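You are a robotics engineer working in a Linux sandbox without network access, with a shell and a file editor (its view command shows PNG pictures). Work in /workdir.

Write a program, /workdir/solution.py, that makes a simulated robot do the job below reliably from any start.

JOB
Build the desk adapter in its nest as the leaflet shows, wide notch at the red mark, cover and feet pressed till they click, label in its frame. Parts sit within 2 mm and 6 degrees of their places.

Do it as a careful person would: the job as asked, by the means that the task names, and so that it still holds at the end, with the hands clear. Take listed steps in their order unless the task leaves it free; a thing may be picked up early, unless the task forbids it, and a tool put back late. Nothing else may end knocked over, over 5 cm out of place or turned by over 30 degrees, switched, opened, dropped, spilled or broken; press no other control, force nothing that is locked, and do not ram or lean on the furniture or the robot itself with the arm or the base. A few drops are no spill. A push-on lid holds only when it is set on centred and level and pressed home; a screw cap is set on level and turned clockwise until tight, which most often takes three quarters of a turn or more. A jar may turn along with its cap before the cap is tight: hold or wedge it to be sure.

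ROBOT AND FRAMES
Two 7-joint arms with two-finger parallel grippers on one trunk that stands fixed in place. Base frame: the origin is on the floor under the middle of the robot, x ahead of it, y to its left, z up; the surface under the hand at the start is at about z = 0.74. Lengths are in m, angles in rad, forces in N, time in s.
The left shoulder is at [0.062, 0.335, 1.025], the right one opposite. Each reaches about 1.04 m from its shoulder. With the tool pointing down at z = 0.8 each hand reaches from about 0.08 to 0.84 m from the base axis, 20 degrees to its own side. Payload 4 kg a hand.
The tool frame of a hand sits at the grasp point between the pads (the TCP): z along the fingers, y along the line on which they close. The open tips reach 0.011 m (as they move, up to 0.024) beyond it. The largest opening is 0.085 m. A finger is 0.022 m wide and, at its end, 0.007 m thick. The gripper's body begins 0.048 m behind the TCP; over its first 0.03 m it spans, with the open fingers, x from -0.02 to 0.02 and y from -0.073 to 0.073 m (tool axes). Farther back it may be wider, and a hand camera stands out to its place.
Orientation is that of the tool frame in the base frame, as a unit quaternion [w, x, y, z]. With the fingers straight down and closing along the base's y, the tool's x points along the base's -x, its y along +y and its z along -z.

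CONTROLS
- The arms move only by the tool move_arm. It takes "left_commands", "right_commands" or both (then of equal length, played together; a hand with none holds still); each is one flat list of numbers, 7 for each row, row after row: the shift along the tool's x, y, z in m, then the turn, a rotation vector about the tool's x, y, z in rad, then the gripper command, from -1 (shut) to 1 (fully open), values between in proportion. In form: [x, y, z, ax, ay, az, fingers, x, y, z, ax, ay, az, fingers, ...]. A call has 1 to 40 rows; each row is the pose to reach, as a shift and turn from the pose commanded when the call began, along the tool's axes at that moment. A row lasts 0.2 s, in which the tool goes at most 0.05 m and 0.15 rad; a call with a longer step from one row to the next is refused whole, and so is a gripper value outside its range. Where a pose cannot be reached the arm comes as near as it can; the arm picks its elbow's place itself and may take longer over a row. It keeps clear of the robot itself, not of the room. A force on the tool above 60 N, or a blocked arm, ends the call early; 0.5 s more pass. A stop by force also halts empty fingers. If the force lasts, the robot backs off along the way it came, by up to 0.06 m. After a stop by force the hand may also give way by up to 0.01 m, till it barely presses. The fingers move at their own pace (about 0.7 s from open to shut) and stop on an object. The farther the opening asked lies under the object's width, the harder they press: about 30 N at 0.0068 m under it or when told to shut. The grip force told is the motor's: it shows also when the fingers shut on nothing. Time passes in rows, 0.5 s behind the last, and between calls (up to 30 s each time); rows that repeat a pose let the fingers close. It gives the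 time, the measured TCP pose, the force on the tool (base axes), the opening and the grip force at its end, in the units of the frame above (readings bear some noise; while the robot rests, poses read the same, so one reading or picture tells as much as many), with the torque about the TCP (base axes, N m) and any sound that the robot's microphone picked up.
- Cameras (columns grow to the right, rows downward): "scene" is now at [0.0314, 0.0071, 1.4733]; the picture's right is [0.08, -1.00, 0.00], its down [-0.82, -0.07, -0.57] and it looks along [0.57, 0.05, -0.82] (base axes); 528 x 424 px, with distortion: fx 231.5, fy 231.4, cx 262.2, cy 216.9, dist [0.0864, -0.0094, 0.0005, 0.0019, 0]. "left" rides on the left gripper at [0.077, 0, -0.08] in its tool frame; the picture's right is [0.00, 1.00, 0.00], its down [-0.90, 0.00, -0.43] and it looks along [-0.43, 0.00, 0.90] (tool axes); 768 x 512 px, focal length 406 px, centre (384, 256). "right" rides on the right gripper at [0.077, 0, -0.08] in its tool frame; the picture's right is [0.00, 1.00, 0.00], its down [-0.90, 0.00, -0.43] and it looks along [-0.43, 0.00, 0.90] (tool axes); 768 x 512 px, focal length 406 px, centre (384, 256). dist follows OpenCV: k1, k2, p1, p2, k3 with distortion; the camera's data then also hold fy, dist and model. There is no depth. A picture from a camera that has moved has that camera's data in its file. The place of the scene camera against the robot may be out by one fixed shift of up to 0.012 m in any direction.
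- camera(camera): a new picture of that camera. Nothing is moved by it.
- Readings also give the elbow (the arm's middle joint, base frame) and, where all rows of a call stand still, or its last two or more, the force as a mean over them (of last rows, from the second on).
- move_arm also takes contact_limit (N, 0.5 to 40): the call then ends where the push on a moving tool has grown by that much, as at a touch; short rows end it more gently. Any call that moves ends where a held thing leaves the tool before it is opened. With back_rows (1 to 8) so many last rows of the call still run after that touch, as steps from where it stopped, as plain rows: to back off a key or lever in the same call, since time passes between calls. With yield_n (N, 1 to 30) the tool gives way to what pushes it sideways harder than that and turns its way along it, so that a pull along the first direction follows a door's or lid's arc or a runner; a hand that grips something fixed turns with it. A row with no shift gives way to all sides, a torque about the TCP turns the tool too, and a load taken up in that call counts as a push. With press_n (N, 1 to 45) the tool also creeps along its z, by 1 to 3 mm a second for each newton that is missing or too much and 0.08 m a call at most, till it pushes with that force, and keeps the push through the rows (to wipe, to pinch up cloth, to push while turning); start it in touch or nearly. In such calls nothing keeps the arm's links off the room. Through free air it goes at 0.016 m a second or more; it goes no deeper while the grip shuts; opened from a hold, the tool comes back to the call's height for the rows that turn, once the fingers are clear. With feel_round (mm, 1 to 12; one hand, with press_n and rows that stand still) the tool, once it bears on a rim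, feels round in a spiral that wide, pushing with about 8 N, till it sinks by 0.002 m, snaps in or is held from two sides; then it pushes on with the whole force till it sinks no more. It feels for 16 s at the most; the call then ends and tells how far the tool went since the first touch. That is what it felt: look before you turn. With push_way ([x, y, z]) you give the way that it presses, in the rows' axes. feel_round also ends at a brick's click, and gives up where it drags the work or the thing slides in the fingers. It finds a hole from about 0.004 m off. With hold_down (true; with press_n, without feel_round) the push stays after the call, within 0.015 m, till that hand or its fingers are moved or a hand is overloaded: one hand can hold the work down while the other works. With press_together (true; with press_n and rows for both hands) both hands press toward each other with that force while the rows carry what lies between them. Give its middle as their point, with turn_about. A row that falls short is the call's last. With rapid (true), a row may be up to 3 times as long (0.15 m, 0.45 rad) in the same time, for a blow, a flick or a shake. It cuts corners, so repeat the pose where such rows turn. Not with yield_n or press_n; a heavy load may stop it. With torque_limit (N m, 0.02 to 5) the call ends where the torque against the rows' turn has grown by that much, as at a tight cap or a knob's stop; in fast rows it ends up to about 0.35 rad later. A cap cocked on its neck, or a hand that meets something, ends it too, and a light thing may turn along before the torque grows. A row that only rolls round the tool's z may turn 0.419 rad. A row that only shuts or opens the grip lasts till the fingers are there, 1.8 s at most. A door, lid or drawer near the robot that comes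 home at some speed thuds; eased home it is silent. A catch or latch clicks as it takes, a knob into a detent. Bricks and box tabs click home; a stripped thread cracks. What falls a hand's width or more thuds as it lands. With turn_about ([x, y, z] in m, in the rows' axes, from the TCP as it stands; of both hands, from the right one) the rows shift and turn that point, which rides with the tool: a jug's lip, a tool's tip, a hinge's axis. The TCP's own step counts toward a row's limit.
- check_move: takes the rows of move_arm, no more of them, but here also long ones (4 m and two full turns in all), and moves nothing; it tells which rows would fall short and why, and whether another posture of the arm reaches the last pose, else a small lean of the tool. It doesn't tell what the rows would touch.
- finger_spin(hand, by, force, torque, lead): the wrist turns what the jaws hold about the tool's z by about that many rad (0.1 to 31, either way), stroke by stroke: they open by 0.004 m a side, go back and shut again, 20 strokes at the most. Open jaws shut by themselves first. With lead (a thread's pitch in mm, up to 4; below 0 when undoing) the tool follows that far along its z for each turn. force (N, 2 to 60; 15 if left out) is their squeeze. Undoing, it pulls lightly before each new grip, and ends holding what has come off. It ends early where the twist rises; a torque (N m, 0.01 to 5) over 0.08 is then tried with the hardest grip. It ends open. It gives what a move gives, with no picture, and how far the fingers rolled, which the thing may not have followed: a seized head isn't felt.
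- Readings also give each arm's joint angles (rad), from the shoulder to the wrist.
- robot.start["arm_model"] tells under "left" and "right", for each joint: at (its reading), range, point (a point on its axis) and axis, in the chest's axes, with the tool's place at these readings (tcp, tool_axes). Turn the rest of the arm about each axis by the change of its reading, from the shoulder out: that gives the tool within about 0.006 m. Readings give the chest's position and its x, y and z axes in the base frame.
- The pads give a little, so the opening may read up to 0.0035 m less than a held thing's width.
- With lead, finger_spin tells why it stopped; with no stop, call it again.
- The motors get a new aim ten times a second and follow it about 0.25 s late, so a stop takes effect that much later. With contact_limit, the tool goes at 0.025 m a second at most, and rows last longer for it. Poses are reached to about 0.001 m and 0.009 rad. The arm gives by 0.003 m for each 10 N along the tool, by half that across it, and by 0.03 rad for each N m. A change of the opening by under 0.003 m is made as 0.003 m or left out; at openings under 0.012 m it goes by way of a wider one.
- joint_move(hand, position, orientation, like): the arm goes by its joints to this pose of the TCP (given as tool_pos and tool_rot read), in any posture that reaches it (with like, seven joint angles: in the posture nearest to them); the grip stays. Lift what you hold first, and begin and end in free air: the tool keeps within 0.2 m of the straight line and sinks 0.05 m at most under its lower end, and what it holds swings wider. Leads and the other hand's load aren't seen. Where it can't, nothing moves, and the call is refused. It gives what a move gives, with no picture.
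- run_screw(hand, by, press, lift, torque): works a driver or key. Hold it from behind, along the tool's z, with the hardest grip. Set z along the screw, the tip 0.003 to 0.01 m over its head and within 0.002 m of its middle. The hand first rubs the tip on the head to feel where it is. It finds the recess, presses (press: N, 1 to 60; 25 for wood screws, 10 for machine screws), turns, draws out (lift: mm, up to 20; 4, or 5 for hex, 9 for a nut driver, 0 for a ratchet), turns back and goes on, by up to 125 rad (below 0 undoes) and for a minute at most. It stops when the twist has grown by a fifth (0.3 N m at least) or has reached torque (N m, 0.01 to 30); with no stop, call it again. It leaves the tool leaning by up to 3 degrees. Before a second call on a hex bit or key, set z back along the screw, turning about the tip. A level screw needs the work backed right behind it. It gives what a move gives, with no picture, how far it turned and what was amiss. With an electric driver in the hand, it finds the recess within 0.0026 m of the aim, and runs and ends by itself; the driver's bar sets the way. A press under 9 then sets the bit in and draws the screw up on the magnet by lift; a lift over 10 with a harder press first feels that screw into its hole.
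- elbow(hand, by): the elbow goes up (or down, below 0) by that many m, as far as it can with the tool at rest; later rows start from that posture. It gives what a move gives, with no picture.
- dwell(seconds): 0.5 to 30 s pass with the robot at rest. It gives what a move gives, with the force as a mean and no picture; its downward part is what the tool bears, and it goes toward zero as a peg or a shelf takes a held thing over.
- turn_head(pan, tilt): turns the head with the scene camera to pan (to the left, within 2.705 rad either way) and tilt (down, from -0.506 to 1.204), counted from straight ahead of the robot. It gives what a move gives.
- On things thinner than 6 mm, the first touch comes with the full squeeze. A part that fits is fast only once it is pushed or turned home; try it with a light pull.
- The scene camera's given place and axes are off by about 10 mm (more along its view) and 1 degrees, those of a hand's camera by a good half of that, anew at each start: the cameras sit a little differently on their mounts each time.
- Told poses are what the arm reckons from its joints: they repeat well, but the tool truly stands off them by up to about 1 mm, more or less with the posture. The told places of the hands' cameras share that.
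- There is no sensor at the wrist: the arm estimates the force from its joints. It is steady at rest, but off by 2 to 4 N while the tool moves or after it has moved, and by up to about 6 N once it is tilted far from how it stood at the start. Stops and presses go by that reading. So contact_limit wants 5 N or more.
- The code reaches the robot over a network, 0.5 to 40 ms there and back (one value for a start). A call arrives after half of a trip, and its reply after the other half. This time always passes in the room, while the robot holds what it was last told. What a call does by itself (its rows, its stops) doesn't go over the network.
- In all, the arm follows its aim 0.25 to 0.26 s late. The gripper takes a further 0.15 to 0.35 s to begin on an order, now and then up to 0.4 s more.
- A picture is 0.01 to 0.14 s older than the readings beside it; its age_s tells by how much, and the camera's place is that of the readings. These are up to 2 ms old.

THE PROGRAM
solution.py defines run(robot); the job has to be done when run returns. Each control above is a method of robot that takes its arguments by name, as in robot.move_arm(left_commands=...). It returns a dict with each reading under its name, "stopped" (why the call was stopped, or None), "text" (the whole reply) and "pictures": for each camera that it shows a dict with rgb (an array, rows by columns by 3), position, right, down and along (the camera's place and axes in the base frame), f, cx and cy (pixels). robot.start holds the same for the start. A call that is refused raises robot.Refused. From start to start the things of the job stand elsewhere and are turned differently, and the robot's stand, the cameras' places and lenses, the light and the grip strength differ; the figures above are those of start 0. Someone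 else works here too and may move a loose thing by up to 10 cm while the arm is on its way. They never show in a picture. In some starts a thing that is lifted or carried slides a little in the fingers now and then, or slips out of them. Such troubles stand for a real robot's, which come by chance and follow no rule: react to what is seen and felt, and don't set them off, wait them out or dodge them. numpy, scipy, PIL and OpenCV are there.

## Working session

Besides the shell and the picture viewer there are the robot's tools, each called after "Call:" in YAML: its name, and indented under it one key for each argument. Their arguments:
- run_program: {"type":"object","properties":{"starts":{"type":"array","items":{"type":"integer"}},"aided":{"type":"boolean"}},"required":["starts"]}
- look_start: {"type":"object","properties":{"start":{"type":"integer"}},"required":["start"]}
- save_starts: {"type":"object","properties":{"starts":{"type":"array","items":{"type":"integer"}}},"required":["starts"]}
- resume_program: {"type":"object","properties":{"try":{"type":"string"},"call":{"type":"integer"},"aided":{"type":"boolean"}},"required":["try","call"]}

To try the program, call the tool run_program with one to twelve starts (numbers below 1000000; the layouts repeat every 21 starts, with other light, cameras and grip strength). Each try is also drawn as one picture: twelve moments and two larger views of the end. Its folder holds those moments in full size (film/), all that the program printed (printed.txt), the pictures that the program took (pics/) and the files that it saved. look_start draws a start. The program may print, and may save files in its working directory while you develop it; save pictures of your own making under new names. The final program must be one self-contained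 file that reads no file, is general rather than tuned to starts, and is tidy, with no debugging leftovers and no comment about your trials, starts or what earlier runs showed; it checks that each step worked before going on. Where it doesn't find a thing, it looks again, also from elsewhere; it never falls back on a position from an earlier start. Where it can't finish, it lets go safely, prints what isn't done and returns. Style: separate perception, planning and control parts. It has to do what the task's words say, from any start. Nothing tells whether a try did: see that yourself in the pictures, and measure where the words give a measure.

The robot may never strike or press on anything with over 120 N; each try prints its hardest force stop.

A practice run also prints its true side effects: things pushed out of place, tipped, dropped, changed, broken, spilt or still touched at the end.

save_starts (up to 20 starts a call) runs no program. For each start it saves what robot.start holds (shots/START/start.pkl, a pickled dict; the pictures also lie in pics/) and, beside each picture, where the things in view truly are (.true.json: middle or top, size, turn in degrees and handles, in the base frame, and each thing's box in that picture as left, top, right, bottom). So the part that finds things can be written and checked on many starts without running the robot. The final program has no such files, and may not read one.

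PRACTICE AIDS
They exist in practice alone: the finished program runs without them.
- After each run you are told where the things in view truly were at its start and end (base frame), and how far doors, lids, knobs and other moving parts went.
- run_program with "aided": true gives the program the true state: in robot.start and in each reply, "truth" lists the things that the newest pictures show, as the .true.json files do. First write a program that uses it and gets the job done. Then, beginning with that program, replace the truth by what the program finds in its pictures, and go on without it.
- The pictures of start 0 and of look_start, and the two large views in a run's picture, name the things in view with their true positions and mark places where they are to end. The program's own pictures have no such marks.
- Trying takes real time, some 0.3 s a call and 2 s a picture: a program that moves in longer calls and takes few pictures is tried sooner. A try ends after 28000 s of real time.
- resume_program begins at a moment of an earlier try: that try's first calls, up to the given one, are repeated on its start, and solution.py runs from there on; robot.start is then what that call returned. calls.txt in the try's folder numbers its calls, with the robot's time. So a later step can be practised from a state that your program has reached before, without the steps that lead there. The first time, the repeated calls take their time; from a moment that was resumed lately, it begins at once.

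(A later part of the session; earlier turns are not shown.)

```bash
cd /workdir/dev; cat src/41_grips.py
```

```text
HOVER = 0.05  # height over a grip from which the hand looks and comes down
LEANS = np.array([0, 8, -8, 15, -15, 22, -22, 30, -30, 38, -38]) * DEG


@dataclass(eq=False)
class Move:
    """One carry of a thing by one hand."""
    side: str
    thing: Thing
    start: np.ndarray  # the thing's pose, as that one of its equal poses to which the grip applies
    grip: np.ndarray  # the tool's pose in the frame of the held thing
    width: float
    opening: float
    goal: np.ndarray
    final: bool = True
    rough: bool = False  # whether the thing may turn in the jaws as they close
    slanted: bool = False  # whether the hand comes and goes along its fingers, to get under something

    @property
    def take(self):
        return self.start @ self.grip


@dataclass(eq=False)
class Rake:
    """A pull that brings a thing nearer: the tool's poses at its beginning and at its end."""
    side: str
    thing: Thing
    begin: np.ndarray
    end: np.ndarray
    opening: float = 0.025


@dataclass(eq=False)
class Pinch:
    """How the label is carried: by which hand, watched by which, and the tool's pose in the label's frame."""
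    side: str
    watcher: str
    grip: np.ndarray
    edge: float  # the sign of the label's x at the edge that is held
    opening: float = 0.016

    @property
    def far(self):
        """The middle of the edge that isn't held, in the label's frame."""
        return frame(-self.edge * LABEL.face[0] * EX)

    @property
    def settling(self):
        """The step by which the pinned label swivels as its held end falls flat."""
        return np.r_[np.zeros(5), -1.2 * DEG * self.edge]

    def slanted(self, place):
        """The label with its far edge on its place, and the held edge high enough for the lower finger."""
        return place @ self.far @ frame(R=turn(-self.edge * 22 * DEG * EY)) @ inv(self.far)

    def watcher_axes(self, T):
        return hand_axes(yaw_of(T) + np.pi * (self.edge < 0), 25 * DEG)

    def watching(self, T):
        """The watcher's tool pose with its camera straight over a label at T, leaning away from the other hand."""
        R = self.watcher_axes(T)
        return frame(T[:3, 3] + 0.18 * EZ - R @ MOUNT[:3, 3], R)


def way_out(take, slanted):
    """The way along which the hand leaves a grip, at the rate at which it gets clear."""
    return -1.5 * take[:3, 2] if slanted else EZ


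def fingertip_on(point, R):
    """The tool pose with the axes R in which the shut finger tips, whose corners are round, stand on this point."""
    corner = -5.8 * MM * np.sign(round(R[2, 0], 2)) * R[:, 0] + (tip_beyond(0) - 5.1 * MM) * R[:, 2]
    return frame(point - corner + 5.1 * MM * EZ, R)


def equal_poses(kind, T):
    """The poses that can't be told from T. A round thing that lies has only two with its x level."""
    if kind.alike == 0 and abs(T[2, 2]) < 0.95:
        T = T @ flat(0, 0, 0, np.arctan2(-T[2, 0], T[2, 1]))
    count = kind.alike or (16 if abs(T[2, 2]) >= 0.95 else 2)
    return [T @ flat(0, 0, 0, 2 * np.pi * k / count) for k in range(count)]


def pad_drop(R, width):
    """How far the pads reach under the middle of their ends when the tool has these axes."""
    across, along = abs(R[2, 0]), abs(R[2, 2])
    return 5.8 * MM * across + 5.1 * MM * (np.hypot(across, along) - along) + (width / 2 + 7 * MM) * abs(R[2, 1])


SEATS = grid((0.008, 0.001), (0.006, 0.00025)) + [0, 0.006]  # across the pads, and behind their ends


def seat_grip(kind, R, width, start, goal, level):
    """The deepest grip with the tool's axes R that keeps the pads off what is under the thing at both ends.

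    Returns it in the thing's frame, with how well it holds, and how far over the goal it has to let go.
    """
    centre, spare = EZ * kind.hold[0], []
    for T in (start, goal):
        axes = T[:3, :3] @ R
        if tilt_of(T) < 0.3 and T[2, 3] > level + kind.stand - 3.5 * MM:
            room = kind.hold[0] - kind.hold[1]
        else:
            room = centre @ T[2, :3] - (solid_points(kind) @ T[2, :3]).min() - 0.7 * MM
        spare.append(room - pad_drop(axes, width) + SEATS @ axes[2, [0, 2]])
    drop = np.maximum(0, -spare[1])
    fits = (spare[0] >= 0) & (drop <= (5 * MM if tilt_of(goal) > 0.3 else 0))
    merit = np.where(fits, SEATS[:, 1] - 0.6 * abs(SEATS[:, 0]) - 0.8 * drop, -np.inf)
    across, depth = SEATS[merit.argmax()]
    return frame(centre + across * R[:, 0] + (depth - tip_beyond(width) - MM) * R[:, 2], R), merit.max(), drop[merit.argmax()]


class Planner:
    """Chooses hands, grips, views and ways among the things on the bench."""

    def __init__(self, bench, linkages):
        self.bench, self.linkages = bench, linkages

    def room(self, T, width, *but, slanted=False):
        balls, solids = balls_at(T, hand_balls(round(width, 3))), self.bench.solids(*but, slanted=slanted)
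        return min(clearance(balls, solids), (balls[:, 2] - balls[:, 3]).min() - self.bench.level + MM)

    def access(self, thing, take, *widths):
        """The room for the hand in a grip as it closes, and whether it has to come in slanted to have that."""
        room = min(self.room(take, width, thing) for width in widths)
        if room < 2 * MM:
            more = min(self.room(take, width, thing, slanted=True) for width in widths)
            if more > room + MM and self.room(frame(HOVER * way_out(take, True)) @ take, max(widths)) > 3 * MM:
                return more, True
        return room, False

    def opening(self, T, width, thing):
        """The opening round a thing of this width that leaves the fingers room both inside and outside."""
        solids = self.bench.solids(thing, slanted=True)
        return width + max(mm(16, 11, 6), key=lambda extra: extra / 10 + min(
            extra / 2, clearance(balls_at(T, hand_balls(round(width + extra, 3))), solids)))

    def effort(self, side, T):
        """How hard it is for this arm to come down to the tool pose T."""
        linkage = self.linkages[side]
        if T[2, 2] > -0.4:
            return np.inf
        strain = max(linkage.strain(T), linkage.strain(raised(T, 0.03)))
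        return strain ** 2 + (tilt_of(-T) / (35 * DEG)) ** 2 + linkage.overturn(T)

    def risk(self, thing, take, slanted):
        """The cost of a grip for being like those that failed, and for a poor view on the way to it."""
        likeness = sum(max(0, 1 - gap_between(take, failed)[1] / 0.7) for failed in thing.missed)
        return 0.7 * likeness + 2 * self.bench.hidden(thing, (take @ MOUNT)[:3, 3] + HOVER * way_out(take, slanted))

    def options(self, thing, goals, axes):
        """Hands and grips that reach both the thing and one of the goals, whatever may be in the way."""
        kind, starts = thing.kind, equal_poses(thing.kind, thing.T)
        whole = LEANS if tilt_of(thing.T) + tilt_of(goals[0]) < 0.3 else np.arange(-180, 180, 10) * DEG
        for side, axis, back, lean in itertools.product(self.linkages, axes, (0, np.pi)[:1 + (kind.alike == 1)], whole):
            R = hand_axes(np.pi / 2 * (1 - axis) + back, lean)
            rough = frame(EZ * kind.hold[0] - 0.018 * R[:, 2], R)
            ends = [(self.effort(side, P @ rough), P) for P in goals if (P @ rough)[2, 2] < -0.4]
            ends = sorted((end for end in ends if end[0] < np.inf), key=lambda end: end[0])
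            for T in starts if ends else ():
                cost = self.effort(side, T @ rough)
                if cost < np.inf:
                    yield cost + ends[0][0], side, axis, R, T, ends

    def carry_to(self, thing, goals, axes):
        """The best move of the thing to one of the goals, and its cost; None if there is none."""
        kind, best = thing.kind, (np.inf, None)
        options = sorted(self.options(thing, goals, axes), key=lambda option: option[0])
        for shallower, (cost, side, axis, R, T, ends) in itertools.product((0, 1.3 * MM, 2.6 * MM), options):
            cost += shallower / MM
            if cost >= best[0]:
                continue
            width = kind.widths[axis]
            grip, merit, drop = seat_grip(kind, R, width, T, ends[0][1], self.bench.level)
            grip = backed(grip, shallower)
            if merit == -np.inf:
                continue
            opening = self.opening(T @ grip, width, thing)
            room, slanted = self.access(thing, T @ grip, opening, width)
            if room < 0.5 * MM:
                continue
            cost += max(0, 4 * MM - room) / (2 * MM) + 2 * (room < 1.2 * MM) + (width + 0.016 - opening) / 0.01
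            cost += max(0, 3 * MM - merit) / (3 * MM) + self.risk(thing, T @ grip, slanted)
            for effort, P in ((effort, raised(P, drop)) for effort, P in ends):
                if cost + effort - ends[0][0] < best[0] and self.room(P @ grip, width + 0.005, thing) > 0:
                    best = cost + effort - ends[0][0], Move(side, thing, T, grip, width, opening, P, slanted=slanted)
        return best

    def rough_grips(self, thing):
        """Hands and tool poses that close on a small thing from any side, each with its cost and the width to span."""
        points, height = thing.points, thing.bottom + 0.7 * MM
        heights = [higher for higher in mm(0, 1.5, 3, 7, 12) if higher < max(4 * MM, (thing.top - height) / 2)]
        for side, heading, lean in itertools.product(self.linkages, np.arange(24) * 15 * DEG, LEANS):
            R = hand_axes(heading, lean)
            across = (points - thing.middle) @ R[:, 1]
            width, centre = np.ptp(across), thing.middle + (across.max() + across.min()) / 2 * R[:, 1]
            if width > 0.06:
                continue
            take = backed(frame((*centre[:2], height + pad_drop(R, width)), R), tip_beyond(width) + MM)
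            cost = self.effort(side, take) + width / (5 * MM)
            if cost < np.inf:
                for aside, higher in itertools.product(np.array([0, 0.2, -0.2, 0.4, -0.4]) * min(width, 0.025), heights):
                    shift = turn(EZ * heading) @ [aside, 0, higher]
                    yield cost + (abs(aside) + higher) / (4 * MM), side, frame(shift) @ take, width

    def retrieve(self, thing):
        """A move that takes a small thing out of a tight or awkward place to a free spot; None if there is none."""
        lying = frame(-thing.middle * [1, 1, 0] - thing.bottom * EZ) @ thing.T
        goals = [flat(*spot, k * np.pi / 4) @ lying for spot in self.free_spots(thing) for k in range(8)]
        best = np.inf, None
        for cost, side, take, width in sorted(self.rough_grips(thing), key=lambda option: option[0]):
            if cost >= best[0]:
                break
            opening, grip = width + 7 * MM, inv(thing.T) @ take
            room, slanted = self.access(thing, take, opening, width)
            cost += max(0, 3 * MM - room) / MM
            if room > 0.3 * MM and cost < best[0] and (cost := cost + self.risk(thing, take, slanted)) < best[0]:
                reached = [goal for goal in goals if self.can_reach(side, goal @ grip, opening, thing)]
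                if reached:
                    goal = min(reached, key=lambda goal: self.effort(side, goal @ grip))
                    best = cost, Move(side, thing, thing.T, grip, width, opening, goal, final=False, rough=True, slanted=slanted)
        return best[1]

    def rake(self, thing):
        """A way to hook the fingers in or behind a thing and to draw it nearer; None if there is none."""
        side, linkage = min(self.linkages.items(), key=lambda item: norm(item[1].shoulder - thing.middle))
        bearing = np.arctan2(*(thing.middle - linkage.shoulder)[1::-1])
        body = balls_at(thing.T, shape_balls(thing.kind.shape))
        for length, aside in itertools.product((0.09, 0.06, 0.035), np.array([0, 15, -15, 30, -30]) * DEG):
            out = turn(EZ * (bearing + aside)) @ EX
            if min(clearance(body - [*out * s, 0], self.bench.solids(thing)) for s in np.linspace(0, length, 6)) < 4 * MM:
                continue
            for beyond, lean in itertools.product(np.arange(0, 0.1, 0.005), np.array([22, 30, 38, 46]) * DEG):
                R = hand_axes(bearing + aside, lean)
                tip = np.r_[(thing.middle + beyond * out)[:2], self.bench.level + 6 * MM + pad_drop(R, Rake.opening)]
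                begin = frame(tip - (tip_beyond(Rake.opening) + MM) * R[:, 2], R)
                end = frame(-out * length) @ begin
                if self.effort(side, begin) < 2.2 and self.room(end, Rake.opening, thing) > 3 * MM and \
                        min(self.room(raised(begin, height), Rake.opening) for height in (0, 0.01, 0.02)) > 2 * MM:
                    return Rake(side, thing, begin, end)
        return None

    def pressing(self, point):
        """The hand and the tool pose that best set the shut finger tips on a point."""
        poses = [fingertip_on(point, hand_axes(heading, lean)) for heading in np.arange(4) * np.pi / 2 for lean in LEANS]
        return min(itertools.product(self.linkages, poses), key=lambda pair: self.effort(*pair))

    def pinch(self, label, place):
        """How one hand, held level, takes the label by a long edge while the other watches; None if it can't."""
        best = np.inf, None
        for side, angle, y in itertools.product(self.linkages, np.array([0, 10, 20, 30]) * DEG, mm(-18, -21)):
            other = next(name for name in self.linkages if name != side)
            edge = np.sign((self.linkages[side].shoulder - self.linkages[other].shoulder) @ label.T[:3, 0])
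            along = np.array([-edge * np.cos(angle), np.sin(angle), 0])
            R = np.stack([np.cross(edge * EZ, along), edge * EZ, along], 1)
            pinch = Pinch(side, other, frame([edge * 10 * MM, y, 0.7 * MM] - tip_beyond(0) * along, R), edge)
            take, give = label.T @ pinch.grip, pinch.slanted(place) @ pinch.grip
            room = min(self.room(backed(take, back), pinch.opening, label, self.bench.the(FEEDER)) for back in (0, 0.02, 0.04))
            cost = sum(self.linkages[side].strain(T) for T in (take, backed(take, 0.04), give, backed(give, 0.04)))
            cost += sum(self.linkages[other].strain(pinch.watching(T)) for T in (label.T, place))
            cost += angle + (y < -20 * MM) / 2 + max(0, 1 - room / (8 * MM))
            cost += abs(self.linkages[side].angles(take)[4] - self.linkages[side].angles(give)[4]) ** 2
            if room > 3 * MM and self.room(take, pinch.opening, label) > MM and self.room(give, 0, label) > 0:
                best = min(best, (cost, pinch), key=lambda pair: pair[0])
        return best[1]

    def can_reach(self, side, T, width, thing):
        """Whether the hand that holds this thing can go to T."""
        return self.effort(side, T) < np.inf and self.room(T, width, thing) > -0.5 * MM

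    def free_spots(self, thing):
        """Bare places on the bench, well away from all else, nearest to the middle between the arms first."""
        bench, reach = self.bench, norm(thing.kind.shape.bounds[1, :2]) + 0.025
        left = norm((bench.cells - thing.middle)[..., :2], axis=-1) < reach
        gaps = cv2.distanceTransform(np.uint8((bench.bare > 0.5) | left), cv2.DIST_L2, 3) * 5 * MM
        middle = np.mean([linkage.shoulder for linkage in self.linkages.values()], 0) + 0.4 * EX
        spots = []
        for cell in sorted(bench.cells[gaps > reach], key=lambda cell: norm(cell - middle)):
            if all(norm(cell - spot) > 0.06 for spot in spots) and \
                    clearance(np.r_[cell, reach][None], bench.solids(thing)) > 0 and len(spots) < 5:
                spots.append(cell)
        return spots

    def relay(self, thing, step, tumble):
        """The best move that lays the thing down this way up on a free spot, and its cost."""
        kind, place = thing.kind, self.bench.place_for(step)
        rests = [flat(*spot[:2], 0, yaw_of(place) + k * np.pi / 4) @ resting(kind, self.bench.level, tumble)
                 for spot in self.free_spots(thing) for k in range(8)]
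        if tumble == (0, 0) and kind.alike:
            rests = [T for T in rests if self.may_go_on(thing, T, step)]
        cost, move = self.carry_to(thing, rests, np.flatnonzero(kind.widths)) if rests else (np.inf, None)
        return cost, move and replace(move, final=False)

    def may_go_on(self, thing, T, step):
        """Whether the thing, laid down at T, could then be set in its place with ease."""
        before, thing.T = thing.T, T
        cost = self.carry_to(thing, equal_poses(thing.kind, self.bench.place_for(step)), [step.jaws])[0]
        thing.T = before
        return cost < 2

    def next_move(self, thing, step):
        """The move that sets the thing in its place, or else one that rights it in part or brings it nearer."""
        cost, move = self.carry_to(thing, equal_poses(thing.kind, self.bench.place_for(step)), [step.jaws])
        if cost < 4:
            return move
        relays = []
        for tumble in ((0, 0), *thing.kind.tumbles):
            gain = tilt_of(thing.T) / DEG - norm(tumble)
            extra, relay = self.relay(thing, step, tumble) if gain > -20 else (np.inf, None)
            if relay and (gain > 20 or extra < cost - 3):
                relays.append((extra + (norm(tumble) / 45) ** 2 + 10 * (gain <= 20), relay))
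        if relays:
            return min(relays, key=lambda pair: pair[0])[1]
        return move or self.retrieve(thing) or (self.rake(thing) if self.bench.carries(thing) else None)

    def put_aside(self, side, load):
        """Where the held thing can be stood on the bench as it is now held; None if nowhere."""
        thing = load.thing
        rests = [flat(*spot[:2], height, k * np.pi / 4) @ resting(thing.kind, self.bench.level)
                 for height in (0, 3 * MM, 6 * MM) for spot in self.free_spots(thing) for k in range(8)]
        rests = [T for T in rests if self.can_reach(side, T @ inv(load.pose), load.width, thing)]
        return min(rests, key=lambda T: self.effort(side, T @ inv(load.pose)) + 300 * T[2, 3], default=None)

    def rest_pose(self, side):
        """Where a hand waits, out of the other's way."""
        shoulder = self.linkages[side].shoulder
        return frame(shoulder + [0.32, 0.12 * np.sign(shoulder[1]), -0.03], hand_axes(0))

    def view(self, point, eyes, arms, width=WIDEST):
        """The arm and the tool pose that best show the point from one of these eye points."""
        options = []
        for eye, heading, lean in itertools.product(eyes, np.arange(12) * 30 * DEG, np.array([-25, -10, 10, 25]) * DEG):
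            R = hand_axes(heading, lean)
            T = frame(eye - R @ MOUNT[:3, 3], R)
            right, down, along = unit(carry(inv(T @ MOUNT), point))
            if abs(right) < 0.3 and -0.3 < down < 0.15 and along > 0:
                options += [(arm.linkage.strain(T) ** 2 + abs(arm.linkage.posture(T)[2] - arm.roll) / 3 + abs(lean)
                             + np.hypot(right, down) + rank, arm, T) for rank, arm in enumerate(arms)]
        for cost, arm, T in sorted(options, key=lambda option: option[0]):
            if cost < np.inf and self.room(T, width) > 12 * MM:
                return arm, T
        return None, None

    def way(self, arm, T, load=None):
        """Poses that lead up, across and down to T, as low as is safe."""
        linkage, balls = arm.linkage, hand_balls(round(max(arm.opening, arm.width), 3))
        if load:
            balls = np.r_[balls, balls_at(load.pose, shape_balls(load.thing.kind.shape))]
        solids, ends = self.bench.solids(load and load.thing), (arm.aim, T)
        for height in min(end[2, 3] for end in ends) + np.arange(0, 0.3, 0.015):
            high = [linkage.within(raised(end, max(0.0, height - end[2, 3]))) for end in ends]
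            across = [linkage.within(pose) for pose in linkage.sweep(*high, arm.roll)]
            if all(clearance(there, solids, rough=True) > 10 * MM and (there[:, 2] - there[:, 3]).min() > self.bench.level + 0.028
                   for there in (balls_at(pose, balls) for pose in across)):
                break
        return [*across, T]
```

```bash
cd /workdir/dev; cat src/11_models.py src/20_vision.py
```

```text
END = 1  # tags the edges that tell one end of a thing from the other
NOTCHES = 10.76, 6.9  # half widths of the wide and of the narrow notch, in mm
WIDEST = 0.085
MOUNT = frame((0.077, 0, -0.0797), turn(-EY * 0.4449) @ turn(EZ * np.pi / 2))


def tip_beyond(width):
    """How far the finger tips reach beyond the TCP at this opening."""
    return 0.0241 - 0.055 + np.sqrt(0.055 ** 2 - (width / 2 - 0.0062) ** 2)


@lru_cache(64)
def finger_shape(width):
    s = Shape(0.8)
    end, half, corner = tip_beyond(width) / MM + 1.0, 10.93, 5.12
    root, bend = end - 37.5, end - corner
    for side in (-1, 1):
        inner, seam, outer = (side * (width / MM / 2 + depth) for depth in (0.12, 1.66, 6.76))
        s.block((-half, inner + side * 0.2, root), (half, outer - side * 0.2, bend))
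        s.block((corner - half, inner + side * 0.2, root), (half - corner, outer - side * 0.2, end))
        s.block((-7, outer, root), (7, outer + side * 6, end - 14))
        s.block((-half, inner + side * 2, root - 30), (half - 1, outer + side * 25, root - 1))
        for x, y in ((half, outer), (half, seam), (-half, inner)):
            s.line((x, y, root + 1), (x, y, bend))
        s.line((corner - half, inner, end), (half - corner, inner, end))
        s.line((half, seam + side * 0.5, root), (half, outer - side * 0.5, root))
        s.line((half - 1, inner, root), (1 - half, inner, root))
        s.line((half - corner, inner + side, bend), (half - corner, outer - side, bend), corner, (1, 0, 1), 45)
        s.path([(corner - half - corner * np.cos(a), inner, bend + corner * np.sin(a)) for a in np.arange(5) * np.pi / 8])
    return s.done()


def nest_shape():
    s = Shape(2.0)
    s.slab(58.15, 86.2, 0, 12, 2.4)
    for quadrant in QUADRANTS:
        m = np.array([*quadrant, 1])
        for x, y, z in ((31.5, 64.45, 22), (29.5, 62.5, 12)):
            s.path(m * [(x, 35.9, z), (41.05, 35.9, z), (41.05, 73.75, z), (13.9, 73.75, z), (13.9, y, z), (x, y, z)], True)
        s.path(m * [(29.5, 35.9, 19), (29.5, 62.5, 19), (13.9, 62.5, 19)])
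        for x, y, z in ((31.5, 64.45, 22), (29.5, 62.5, 19)):
            s.block(m * (x, 35.9, 12), m * (41.05, 73.75, z))
            s.block(m * (13.9, y, 12), m * (41.05, 73.75, z))
        s.ring(m * (49.5, 77, 12.7), 4.05)
        s.ring(m * (49.5, 77, 14.1), 1.4)
    s.outline(11.25, 8, 18, 2, 73.35, tag=END)
    s.block((-11.25, 65.35, 12), (11.25, 81.35, 18))
    s.paint('red', (-9, 67, 17.9), (9, 79, 17.9))
    s.paint('beige', (-11, -81, 12), (11, -65, 12), 2)
    s.paint('beige', (-58, -74, 12), (58, 74, 12), 6)
    return s.done()


def shell_shape():
    s = Shape()
    s.block((-28, -61, 0), (28, 61, 3))
    s.paint('dark', (-25, -38, 3), (25, 38, 3), 4)
    for k, notch, pocket in ((1, 10.76, 12.5), (-1, 6.65, 8.5)):
        s.block((k * 25.9, -57.5, 0), (k * 29, 57.5, 18))
        s.line((k * 29, -57.5, 18), (k * 29, 57.5, 18))
        s.line((k * 25.9, -58.9, 18), (k * 25.9, 58.9, 18))
        s.line((k * 25.9, -38.6, 3), (k * 25.9, 38.6, 3))
        s.line((k * 27, -57.5, 2), (k * 27, 57.5, 2), 2, (k, 0, -1), 45)
        s.line((-24.5, k * 60, 2), (24.5, k * 60, 2), 2, (0, k, -1), 45)
        s.block((-notch, k * 58.9, 0), (notch, k * 62, 9.5))
        s.path([(-notch, k * 58.9, 9.5), (notch, k * 58.9, 9.5), (notch, k * 62, 9.5), (-notch, k * 62, 9.5)], True, tag=END)
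        s.block((-25.9, k * 42.6, 0), (25.9, k * 44.8, 12.3))
        s.block((-25.9, k * 38.6, 0), (25.9, k * 42.6, 7.1))
        for y, z in ((42.6, 12.3), (44.8, 12.3), (38.6, 7.1), (38.6, 3), (42.6, 7.1)):
            s.line((-25.9, k * y, z), (25.9, k * y, z))
        for j in (1, -1):
            m = np.array([j, k, 1])
            s.block(m * (notch, 58.9, 0), m * (27.8, 62, 18))
            s.paint('dark', m * (15, 48, 14.1), m * (27, 60, 14.1), 2)
            s.line(m * (25.9, 58.9, 18), m * (notch, 58.9, 18))
            s.path(m * [(notch, 62, 18), (24.5, 62, 18), (27.7, 60.7, 18), (29, 57.5, 18)])
            s.path(m * [(notch, 58.9, 9.5), (notch, 58.9, 18), (notch, 62, 18), (notch, 62, 9.5)], tag=END)
            s.block(m * (pocket, 44.8, 0), m * (pocket + 2.35, 58.9, 14.1))
            for x in (pocket, pocket + 2.35):
                s.line(m * (x, 44.8, 14.1), m * (x, 58.9, 14.1), tag=END)
            s.line(m * (24.5, 57.5, 2), m * (24.5, 57.5, 17), 4.5, (j, k, 0), 45)
    return s.done()


def channel_shape():
    s = Shape()
    s.block((-25.5, -38, 0), (25.5, 38, 1))
    s.paint('amber', (-24.5, -38, 1), (24.5, 38, 1), 5)
    for k in (1, -1):
        s.block((k * 24.5, -38, 0), (k * 25.5, 38, 24))
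        s.paint('amber', (k * 24.5, -38, 1), (k * 24.5, 38, 24))
        for x, z in ((25.5, 24), (24.5, 24), (25.5, 0), (24.5, 1)):
            s.line((k * x, -38, z), (k * x, 38, z))
        s.line((-25.5, k * 38, 1), (25.5, k * 38, 1))
        for x in (-25.5, -24.5, 24.5, 25.5):
            s.line((x, k * 38, 1), (x, k * 38, 24))
    return s.done()


def board_shape():
    s = Shape(1.2)
    s.block((-23.5, -42, 0), (23.5, 42, 1.6))
    s.outline(23.5, 42, 1.6, 0.5)
    s.block((-16.7, -10.9, 1.6), (16.7, 11.2, 20.5))
    s.block((-9, -15.2, 4.6), (9, 15.6, 17.4))
    for k in (1, -1):
        s.line((k * 16.2, -8.3, 20), (k * 16.2, 8.7, 20), 1, (k, 0, 1), 45)
        for half, y, z in ((16.2, 9.5, 21), (15.2, 11.05, 20.8), (9, 15.4, 17.4)):
            s.line((-half, 0.2 + k * y, z), (half, 0.2 + k * y, z))
        for x in (-17.2, 17.2):
            s.line((x, 0.2 + k * 9.5, 3.6), (x, 0.2 + k * 9.5, 19))
    s.paint('yellow', (-17, -9, 21), (17, 9, 21), 4)
    for k in (1, -1):
        s.paint('yellow', (-8, k * 13.3, 17.4), (8, k * 13.3, 17.4), 2)
    s.paint('brown', (-16, 30, 13.5), (16, 38, 13.5))
    s.rod((-16.7, 34, 7.6), (16.55, 34, 7.6), 5.9, tag=END)
    for x in (-16.7, 16.55):
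        s.ring((x, 34, 7.6), 5.9, axis=0, tag=END)
    for x in (-14.03, -3.1, 7.83):
        s.rod((x, -34.8, 1.6), (x, -34.8, 13), 4.27, tag=END)
        s.ring((x, -34.8, 13), 3.04, tag=END)
    return s.done()


def plug_shape(tint, half, nose, facing, pins=()):
    s = Shape(0.8)
    s.box(half, 6.66, 0.4, 23.2, cut=1.0)
    s.block((1.5 - half, -5.1, 0), (half - 1.5, 5.1, 24))
    s.paint_box(tint, half, 6.7, 24)
    back, front = facing * 6.66, facing * 9.55
    s.paint('black', (-nose, front, 7), (nose, front, 20), 2)
    s.paint('black', (-nose, facing * 8.3, 20.2), (nose, facing * 8.3, 20.2), 6)
    s.block((-nose, 0, 7), (nose, front, 20.2))
    s.path([(-nose, front, 7), (-nose, front, 20.2), (nose, front, 20.2), (nose, front, 7)], True, tag=END)
    s.line((-nose, back, 20.2), (nose, back, 20.2), tag=END)
    for x in (-nose, nose):
        s.path([(x, back, 7), (x, back, 20.2), (x, front, 20.2)], tag=END)
    for x in pins:
        s.ring((x, front, 12.5), 1.24, axis=1, tag=END)
    return s.done()


def box_shape(tint, hx, hy, height):
    s = Shape(1.0)
    s.box(hx, hy, 0, height)
    s.paint_box(tint, hx, hy, height)
    return s.done()


def pad_shape():
    s = Shape(1.0)
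    s.block((-11.5, -11.5, 0.3), (11.5, 11.5, 2.7))
    s.block((-10, -10, 0), (10, 10, 3))
    for k, (z, up) in itertools.product((1, -1), ((0.6, -1), (2.4, 1))):
        s.line((k * 11.4, -11, z), (k * 11.4, 11, z), 0.6, (k, 0, up), 45)
        s.line((-11, k * 11.4, z), (11, k * 11.4, z), 0.6, (0, k, up), 45)
    s.paint_box('blue', 12, 12, 3)
    return s.done()


def foot_shape():
    s = Shape(0.6)
    s.rod((0, 0, 3.9), (0, 0, 10.5), 6.47)
    s.rod((0, 0, 0), (0, 0, 3.9), 1.8, tag=END)
    s.block((-3.8, -3.8, 4), (3.8, 3.8, 12))
    s.ring((0, 0, 0), 1.8, tag=END)
    s.ring((0, 0, 3.9), 6.47)
    s.ring((0, 0, 10.5), 6.47)
    s.ring((0, 0, 12), 5.48, tag=END)
    s.paint('grey', (-5, -5, 12), (5, 5, 12), 4, EZ)
    s.paint('grey', (-5, -5, 4), (5, 5, 4), 4, -EZ)
    for a in np.arange(12) * np.pi / 6:
        x, y = 6.5 * np.cos(a), 6.5 * np.sin(a)
        s.paint('grey', (x, y, 4), (x, y, 10.5), 2, (np.cos(a), np.sin(a), 0))
    return s.done()


def label_shape():
    s = Shape(1.0)
    s.block((-17, -28, 0.5), (17, 28, 0.9))
    s.outline(17.15, 28.2, 0.9, 0.5)
    s.paint('white', (-17, -28, 0.9), (17, 28, 0.9), 5)
    return s.done()


def feeder_shape():
    s = Shape(2.5)
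    s.slab(60, 55, 0, 75, 3)
    s.block((-50, -63, 73), (50, -55, 75))
    s.paint('slate', (-60, -20, 75), (60, 55, 75), 5)
    for k in (1, -1):
        s.line((k * 19, -63, 75), (k * 50, -63, 75))
        s.paint('slate', (k * 22, -55, 75), (k * 60, -20, 75), 2)
        s.line((k * 17, -87, 75.9), (k * 17, -31, 75.9), tag=END)  # the label that it offers
        s.line((-17, k * 28 - 59, 75.9), (17, k * 28 - 59, 75.9), tag=END)
    s.paint('white', (-15, -61, 75.9), (15, -33, 75.9), 3)
    return s.done()


def cover_shape():
    s = Shape()
    s.block((-27, -60, 4.5), (27, 60, 20))
    s.block((-29, -58, 0), (29, 58, 18))
    s.block((-25, -62, 4.5), (25, 62, 18))
    for k, notch in zip((1, -1), NOTCHES):
        s.line((k * 27, -58, 18), (k * 27, 58, 18), 2, (k, 0, 1), 45)
        s.line((-25, k * 60, 18), (25, k * 60, 18), 2, (0, k, 1), 45)
        s.line((k * 29, -58, 0.1), (k * 29, 58, 0.1))
        s.line((-notch, k * 62, 4.3), (notch, k * 62, 4.3))
        for j in (1, -1):
            m = np.array([j, k, 1])
            s.block(m * (notch, 59, 0), m * (27.8, 62, 5.5))
            s.line(m * (notch, 62, 0.1), m * (25, 62, 0.1))
            s.line(m * (25, 58, 1), m * (25, 58, 18), 4, (j, k, 0), 45)
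            s.ring(m * (19.14, 49.33, 20), 5.9)
            s.ring(m * (19.14, 49.33, 20), 2.4)
    s.paint('dark', (-29, -62, 20), (29, 62, 20), 6)
    s.outline(18, 29.3, 20, 0.5)
    s.outline(19, 30.3, 20, 0.5)
    return s.done()
# ====================================================================================== Perception


class Picture:
    """One picture of a hand camera, with the poses of tool and camera in the base frame."""

    def __init__(self, data, tool, mount, width):
        self.rgb, self.tool, self.pose = data['rgb'], tool, tool @ mount
        self.f, self.centre = data['f'], np.array([data['cx'], data['cy']]) - 0.5
        self.size = np.array(self.rgb.shape[1::-1])
        self.smooth = cv2.GaussianBlur(self.rgb.astype(np.float32), (0, 0), 0.7)
        self.fingers = finger_shape(round(width, 4))
        self.grains, self.likenesses = {}, {}

    @property
    def eye(self):
        return self.pose[:3, 3]

    def project(self, points):
        right, down, along = self.pose[:3, :3].T @ points.reshape(-1, 3).T - (self.eye @ self.pose[:3, :3])[:, None]
        scale = self.f / np.maximum(along, 1e-3)
        return np.stack([right * scale + self.centre[0], down * scale + self.centre[1]], -1).reshape(*points.shape[:-1], 2)

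    def inside(self, uv, margin=4):
        return ((uv > margin) & (uv < self.size - 1 - margin)).all(-1)

    def in_sight(self, points, others=()):
        """Which points are in the picture, and hidden by none of the `others`: (shape, pose, margin)."""
        free = self.inside(self.project(points))
        for shape, T, margin in others:
            back = inv(T)
            free[free] = ~shape.hides(carry(back, points[free]), carry(back, self.eye), margin)
        return free

    @cached_property
    def colours(self):
        """Lightness, redness and blueness of each pixel, balanced on the green mat."""
        some = self.smooth[::5, ::5].reshape(-1, 3)
        green = some[(some[:, 1] > 1.2 * some[:, 0]) & (some[:, 1] > 0.98 * some[:, 2]) & (some[:, 1] > 40)]
        mat = np.median(green, 0) if len(green) > 100 else np.array([83, 126, 110])
        r, g, b = cv2.split(np.log((self.smooth + 10) / (mat + 10)).astype(np.float32))
        return g, r - g - 0.375, b - g - 0.14

    @cached_property
    def open_view(self):
        """A mask of where the hand's own fingers leave the view free."""
        free = np.full(self.rgb.shape[:2], 255, np.uint8)
        for low, high in self.fingers.boxes:
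            corners = np.array(list(itertools.product(*zip(low - 0.7 * MM, high + 0.7 * MM))))
            cv2.fillConvexPoly(free, cv2.convexHull(self.project(carry(self.tool, corners)).astype(np.int32)), 0)
        return free

    def likeness(self, tint):
        """A mask of how well each pixel has this tint."""
        if tint not in self.likenesses:
            self.likenesses[tint] = np.uint8(tint_match(self.colours, TINTS[tint]) * self.open_view)
        return self.likenesses[tint]

    def look_up(self, image, points):
        """The image's values at a table of points in the room; those of a mask run from 0 to 1."""
        values = cv2.remap(image, self.project(points).astype(np.float32), None, cv2.INTER_LINEAR)
        return values / np.float32(255) if image.dtype == np.uint8 else values

    def edges(self, shape, T, others=()):
        """Indices, points, pixels and image normals of the shape's edges in sight."""
        local, free = shape.seen_from(carry(inv(T), self.eye))
        index = np.flatnonzero(free)
        if shape is not self.fingers:
            others = [(self.fingers, self.tool, 0.6 * MM), *others]
        index = index[self.in_sight(carry(T, local[index]), others)]
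        points = carry(T, local[index])
        uv = self.project(points)
        along = self.project(points + shape.tangent[index] @ T[:3, :3].T * 1e-4) - uv
        clear = norm(along, axis=1) > 0.03
        return index[clear], points[clear], uv[clear], unit(along[clear])[:, ::-1] * [1, -1]

    def grain(self, blur):
        """Edge directions as doubled angles, weighted by trust and spread by `blur` pixels."""
        if blur not in self.grains:
            gx, gy = (cv2.Sobel(self.smooth, cv2.CV_32F, a, 1 - a) / 8 for a in (1, 0))
            xx, yy, xy = (gx * gx).sum(2), (gy * gy).sum(2), (gx * gy).sum(2)
            strength = np.sqrt(xx + yy)
            ridge = np.clip(strength / (cv2.dilate(strength, np.ones((3, 3), np.uint8)) + 1e-6) * 3 - 2, 0, 1)
            directions = np.dstack([xx - yy, 2 * xy]) * (trust(strength) * ridge / (xx + yy + 1e-6))[..., None]
            self.grains[blur] = cv2.GaussianBlur(directions.astype(np.float32), (0, 0), blur) * (1.5 * blur)
        return self.grains[blur]

    def agreement(self, shape, T, shifts, blur, others=(), most=160):
        """How well the shape's edges meet the picture's, for each of these shifts from T."""
        _, points, _, normal = self.edges(shape, T, others)
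        if len(points) < 8:
            return np.zeros(len(shifts))
        pick = np.linspace(0, len(points) - 1, min(most, len(points))).astype(int)
        nx, ny = normal[pick].T
        batches = (self.look_up(self.grain(blur), points[pick] + shifts[k:k + 500, None]) for k in range(0, len(shifts), 500))
        return np.concatenate([np.minimum(found[..., 0] * (nx * nx - ny * ny) + found[..., 1] * (2 * nx * ny), 0.8).mean(1)
                               for found in batches])

    def find_edges(self, uv, normal, reach):
        """The four clearest colour steps across each edge point: their offsets and strengths."""
        if not len(uv):
            return np.zeros((0, 4)), np.zeros((0, 4))
        steps = np.arange(-np.ceil(reach) - 1, np.ceil(reach) + 1.25, 0.5)
        line, along = uv[:, None] + steps[:, None] * normal[:, None], (normal[:, ::-1] * [1, -1])[:, None]
        colour = sum(cv2.remap(self.smooth, (line + k * along).astype(np.float32), None, cv2.INTER_CUBIC,
                               borderMode=cv2.BORDER_REPLICATE) for k in (-1.3, 0, 1.3)) / 3
        contrast = norm(colour[:, 2:] - colour[:, :-2], axis=2)
        left, mid, right = contrast[:, :-2], contrast[:, 1:-1], contrast[:, 2:]
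        offset = steps[2:-2] + 0.25 * (left - right) / np.minimum(left - 2 * mid + right, -1e-6)
        peaks = mid * ((mid >= left) & (mid > right))
        best = np.argsort(-peaks, axis=1)[:, :4]
        strength = np.take_along_axis(peaks, best, 1)
        return np.take_along_axis(offset, best, 1) * (strength > 0), strength

    def tint_shares(self, shape, T, others=()):
        """For each of the shape's colour spots in sight, how well the picture has its tint.

        Sheen makes a tint lighter and paler, which counts less; glare counts half.
        """
        points = carry(T, shape.spots)
        free = shape.shown_spots(T, self.eye) & self.in_sight(points, [(self.fingers, self.tool, MM), *others])
        if not free.any():
            return np.zeros(0)
        light, red, _ = colours = [self.look_up(channel, points[None, free])[0] for channel in self.colours]
        ranges = np.moveaxis([TINTS[tint] for tint in shape.tints[free]], 0, -1)
        pale = tint_match(colours, [ranges[0] + 0.35, *ranges[1:] * 0.65]) * (shape.tints[free] != 'black')
        return np.maximum.reduce([tint_match(colours, ranges), 0.7 * pale, 0.5 * ((light > 0.3) & (red > -0.1))])

    def bare_share(self, shape, T, others=()):
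        """How much of the bench just round the shape shows the mat or its yellow line."""
        corners = carry(T, shape.corners)
        margin = 2 * MM + 4 * norm(T[:3, 3] - self.eye) / self.f
        (x, y), size, angle = cv2.minAreaRect(np.float32(corners[:, :2]))
        ring = carry(flat(x, y, corners[:, 2].min(), angle * DEG), RIM * [*np.array(size) / 2 + margin, 0])
        ring = ring[self.in_sight(ring, [(shape, T, margin / 2), (self.fingers, self.tool, MM), *others])][None]
        if ring.shape[1] < 3:
            return 0.5
        return np.maximum(*(self.look_up(self.likeness(tint), ring) for tint in ('mat', 'yellow'))).mean()


RIM = np.array([(x, y, 0) for x, y in grid((1, 1 / 3), (1, 1 / 3)) if max(abs(x), abs(y)) > 0.9])


def tint_match(colours, ranges):
    """From 0 to 1, how well lightness, redness and blueness lie in their ranges."""
    outside = [np.maximum(low - value, value - high) / fade for value, (low, high), fade in zip(colours, ranges, (0.2, 0.07, 0.06))]
    return np.clip(1 - np.maximum.reduce(outside), 0, 1)


def trust(strength):
    """Weight of an edge: none in the grain, full from a clear step on."""
    return np.clip((strength - 2.0) / 14.0, 0, 1)


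def settle(A, offsets, strength, reach, stiffness, pull, finest=0.8):
    """The linear step that lays the edge points on colour steps, drawing the net ever tighter."""
    step, merit = np.zeros(A.shape[1]), trust(strength)
    for width in np.geomspace(max(reach * 0.7, finest), max(reach * 0.2, finest), 10):
        share = merit * np.exp(-0.5 * ((offsets - (A @ step)[:, None]) / width) ** 2)
        total = share.sum(1)
        aim = (share * offsets).sum(1) / (total + 1e-9)
        weight = np.minimum(total, 1) / (0.8 * width) ** 2
        H = A.T @ (A * weight[:, None]) + stiffness
        step = np.linalg.solve(H, A.T @ (weight * aim) + pull)
    return step, H, share.max(1)


class Fit:
    """A shape's pose as the pictures show it; `match` is the share of its edges that were found.

    `slack` tells how far it may stray from `expected` in shifts and turns about the axes of `pivot`.
    """

    def __init__(self, shape, T, pictures, slack, reaches=(5, 2), others=(), pivot=None, expected=None):
        stiffness = np.diag(1.0 / np.asarray(slack, float) ** 2)
        pivot = frame(T[:3, 3]) if pivot is None else pivot
        expected = T if expected is None else expected
        self.T, self.match, self.spread = T, 0.0, np.asarray(slack, float)
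        self.shares, self.tags = np.zeros(0), np.zeros(0)
        for reach in reaches:
            rows = [self.measure(shape, picture, reach, others, pivot) for picture in pictures]
            A, offsets, strength, index = (np.concatenate(part) for part in zip(*rows))
            if len(A) < 8:
                self.match = 0.0
                return
            pull = -stiffness @ step_between(pivot, self.T @ inv(expected) @ pivot)
            step, H, self.shares = settle(A, offsets, strength, reach, stiffness, pull)
            self.T = stepped(pivot, step) @ inv(pivot) @ self.T
            self.match, self.spread, self.tags = self.shares.mean(), np.sqrt(np.diag(np.linalg.inv(H))), shape.tag[index]

    def measure(self, shape, picture, reach, others, pivot):
        index, points, uv, normal = picture.edges(shape, self.T, others)
        q = (points - picture.eye) @ picture.pose[:3, :3]
        push = np.c_[normal, -(normal * q[:, :2]).sum(1) / q[:, 2]] * (picture.f / q[:, 2:])
        push = push @ picture.pose[:3, :3].T @ pivot[:3, :3]
        return np.c_[push, np.cross(carry(inv(pivot), points), push)], *picture.find_edges(uv, normal, reach), index


def camera_mount(picture):
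    """Where the camera truly sits on the tool, from where it sees the fingers; None if it can't tell."""
    shifts = grid(*[(0.021, 0.0015)] * 3) @ picture.tool[:3, :3].T
    start = frame(shifts[picture.agreement(picture.fingers, picture.tool, shifts, 3.0, most=100).argmax()])
    fit = Fit(picture.fingers, start @ picture.tool, [picture], [0.008] * 3 + [0.012] * 3, (10, 5, 3, 2))
    return inv(fit.T) @ picture.pose if fit.match > 0.6 else None
```

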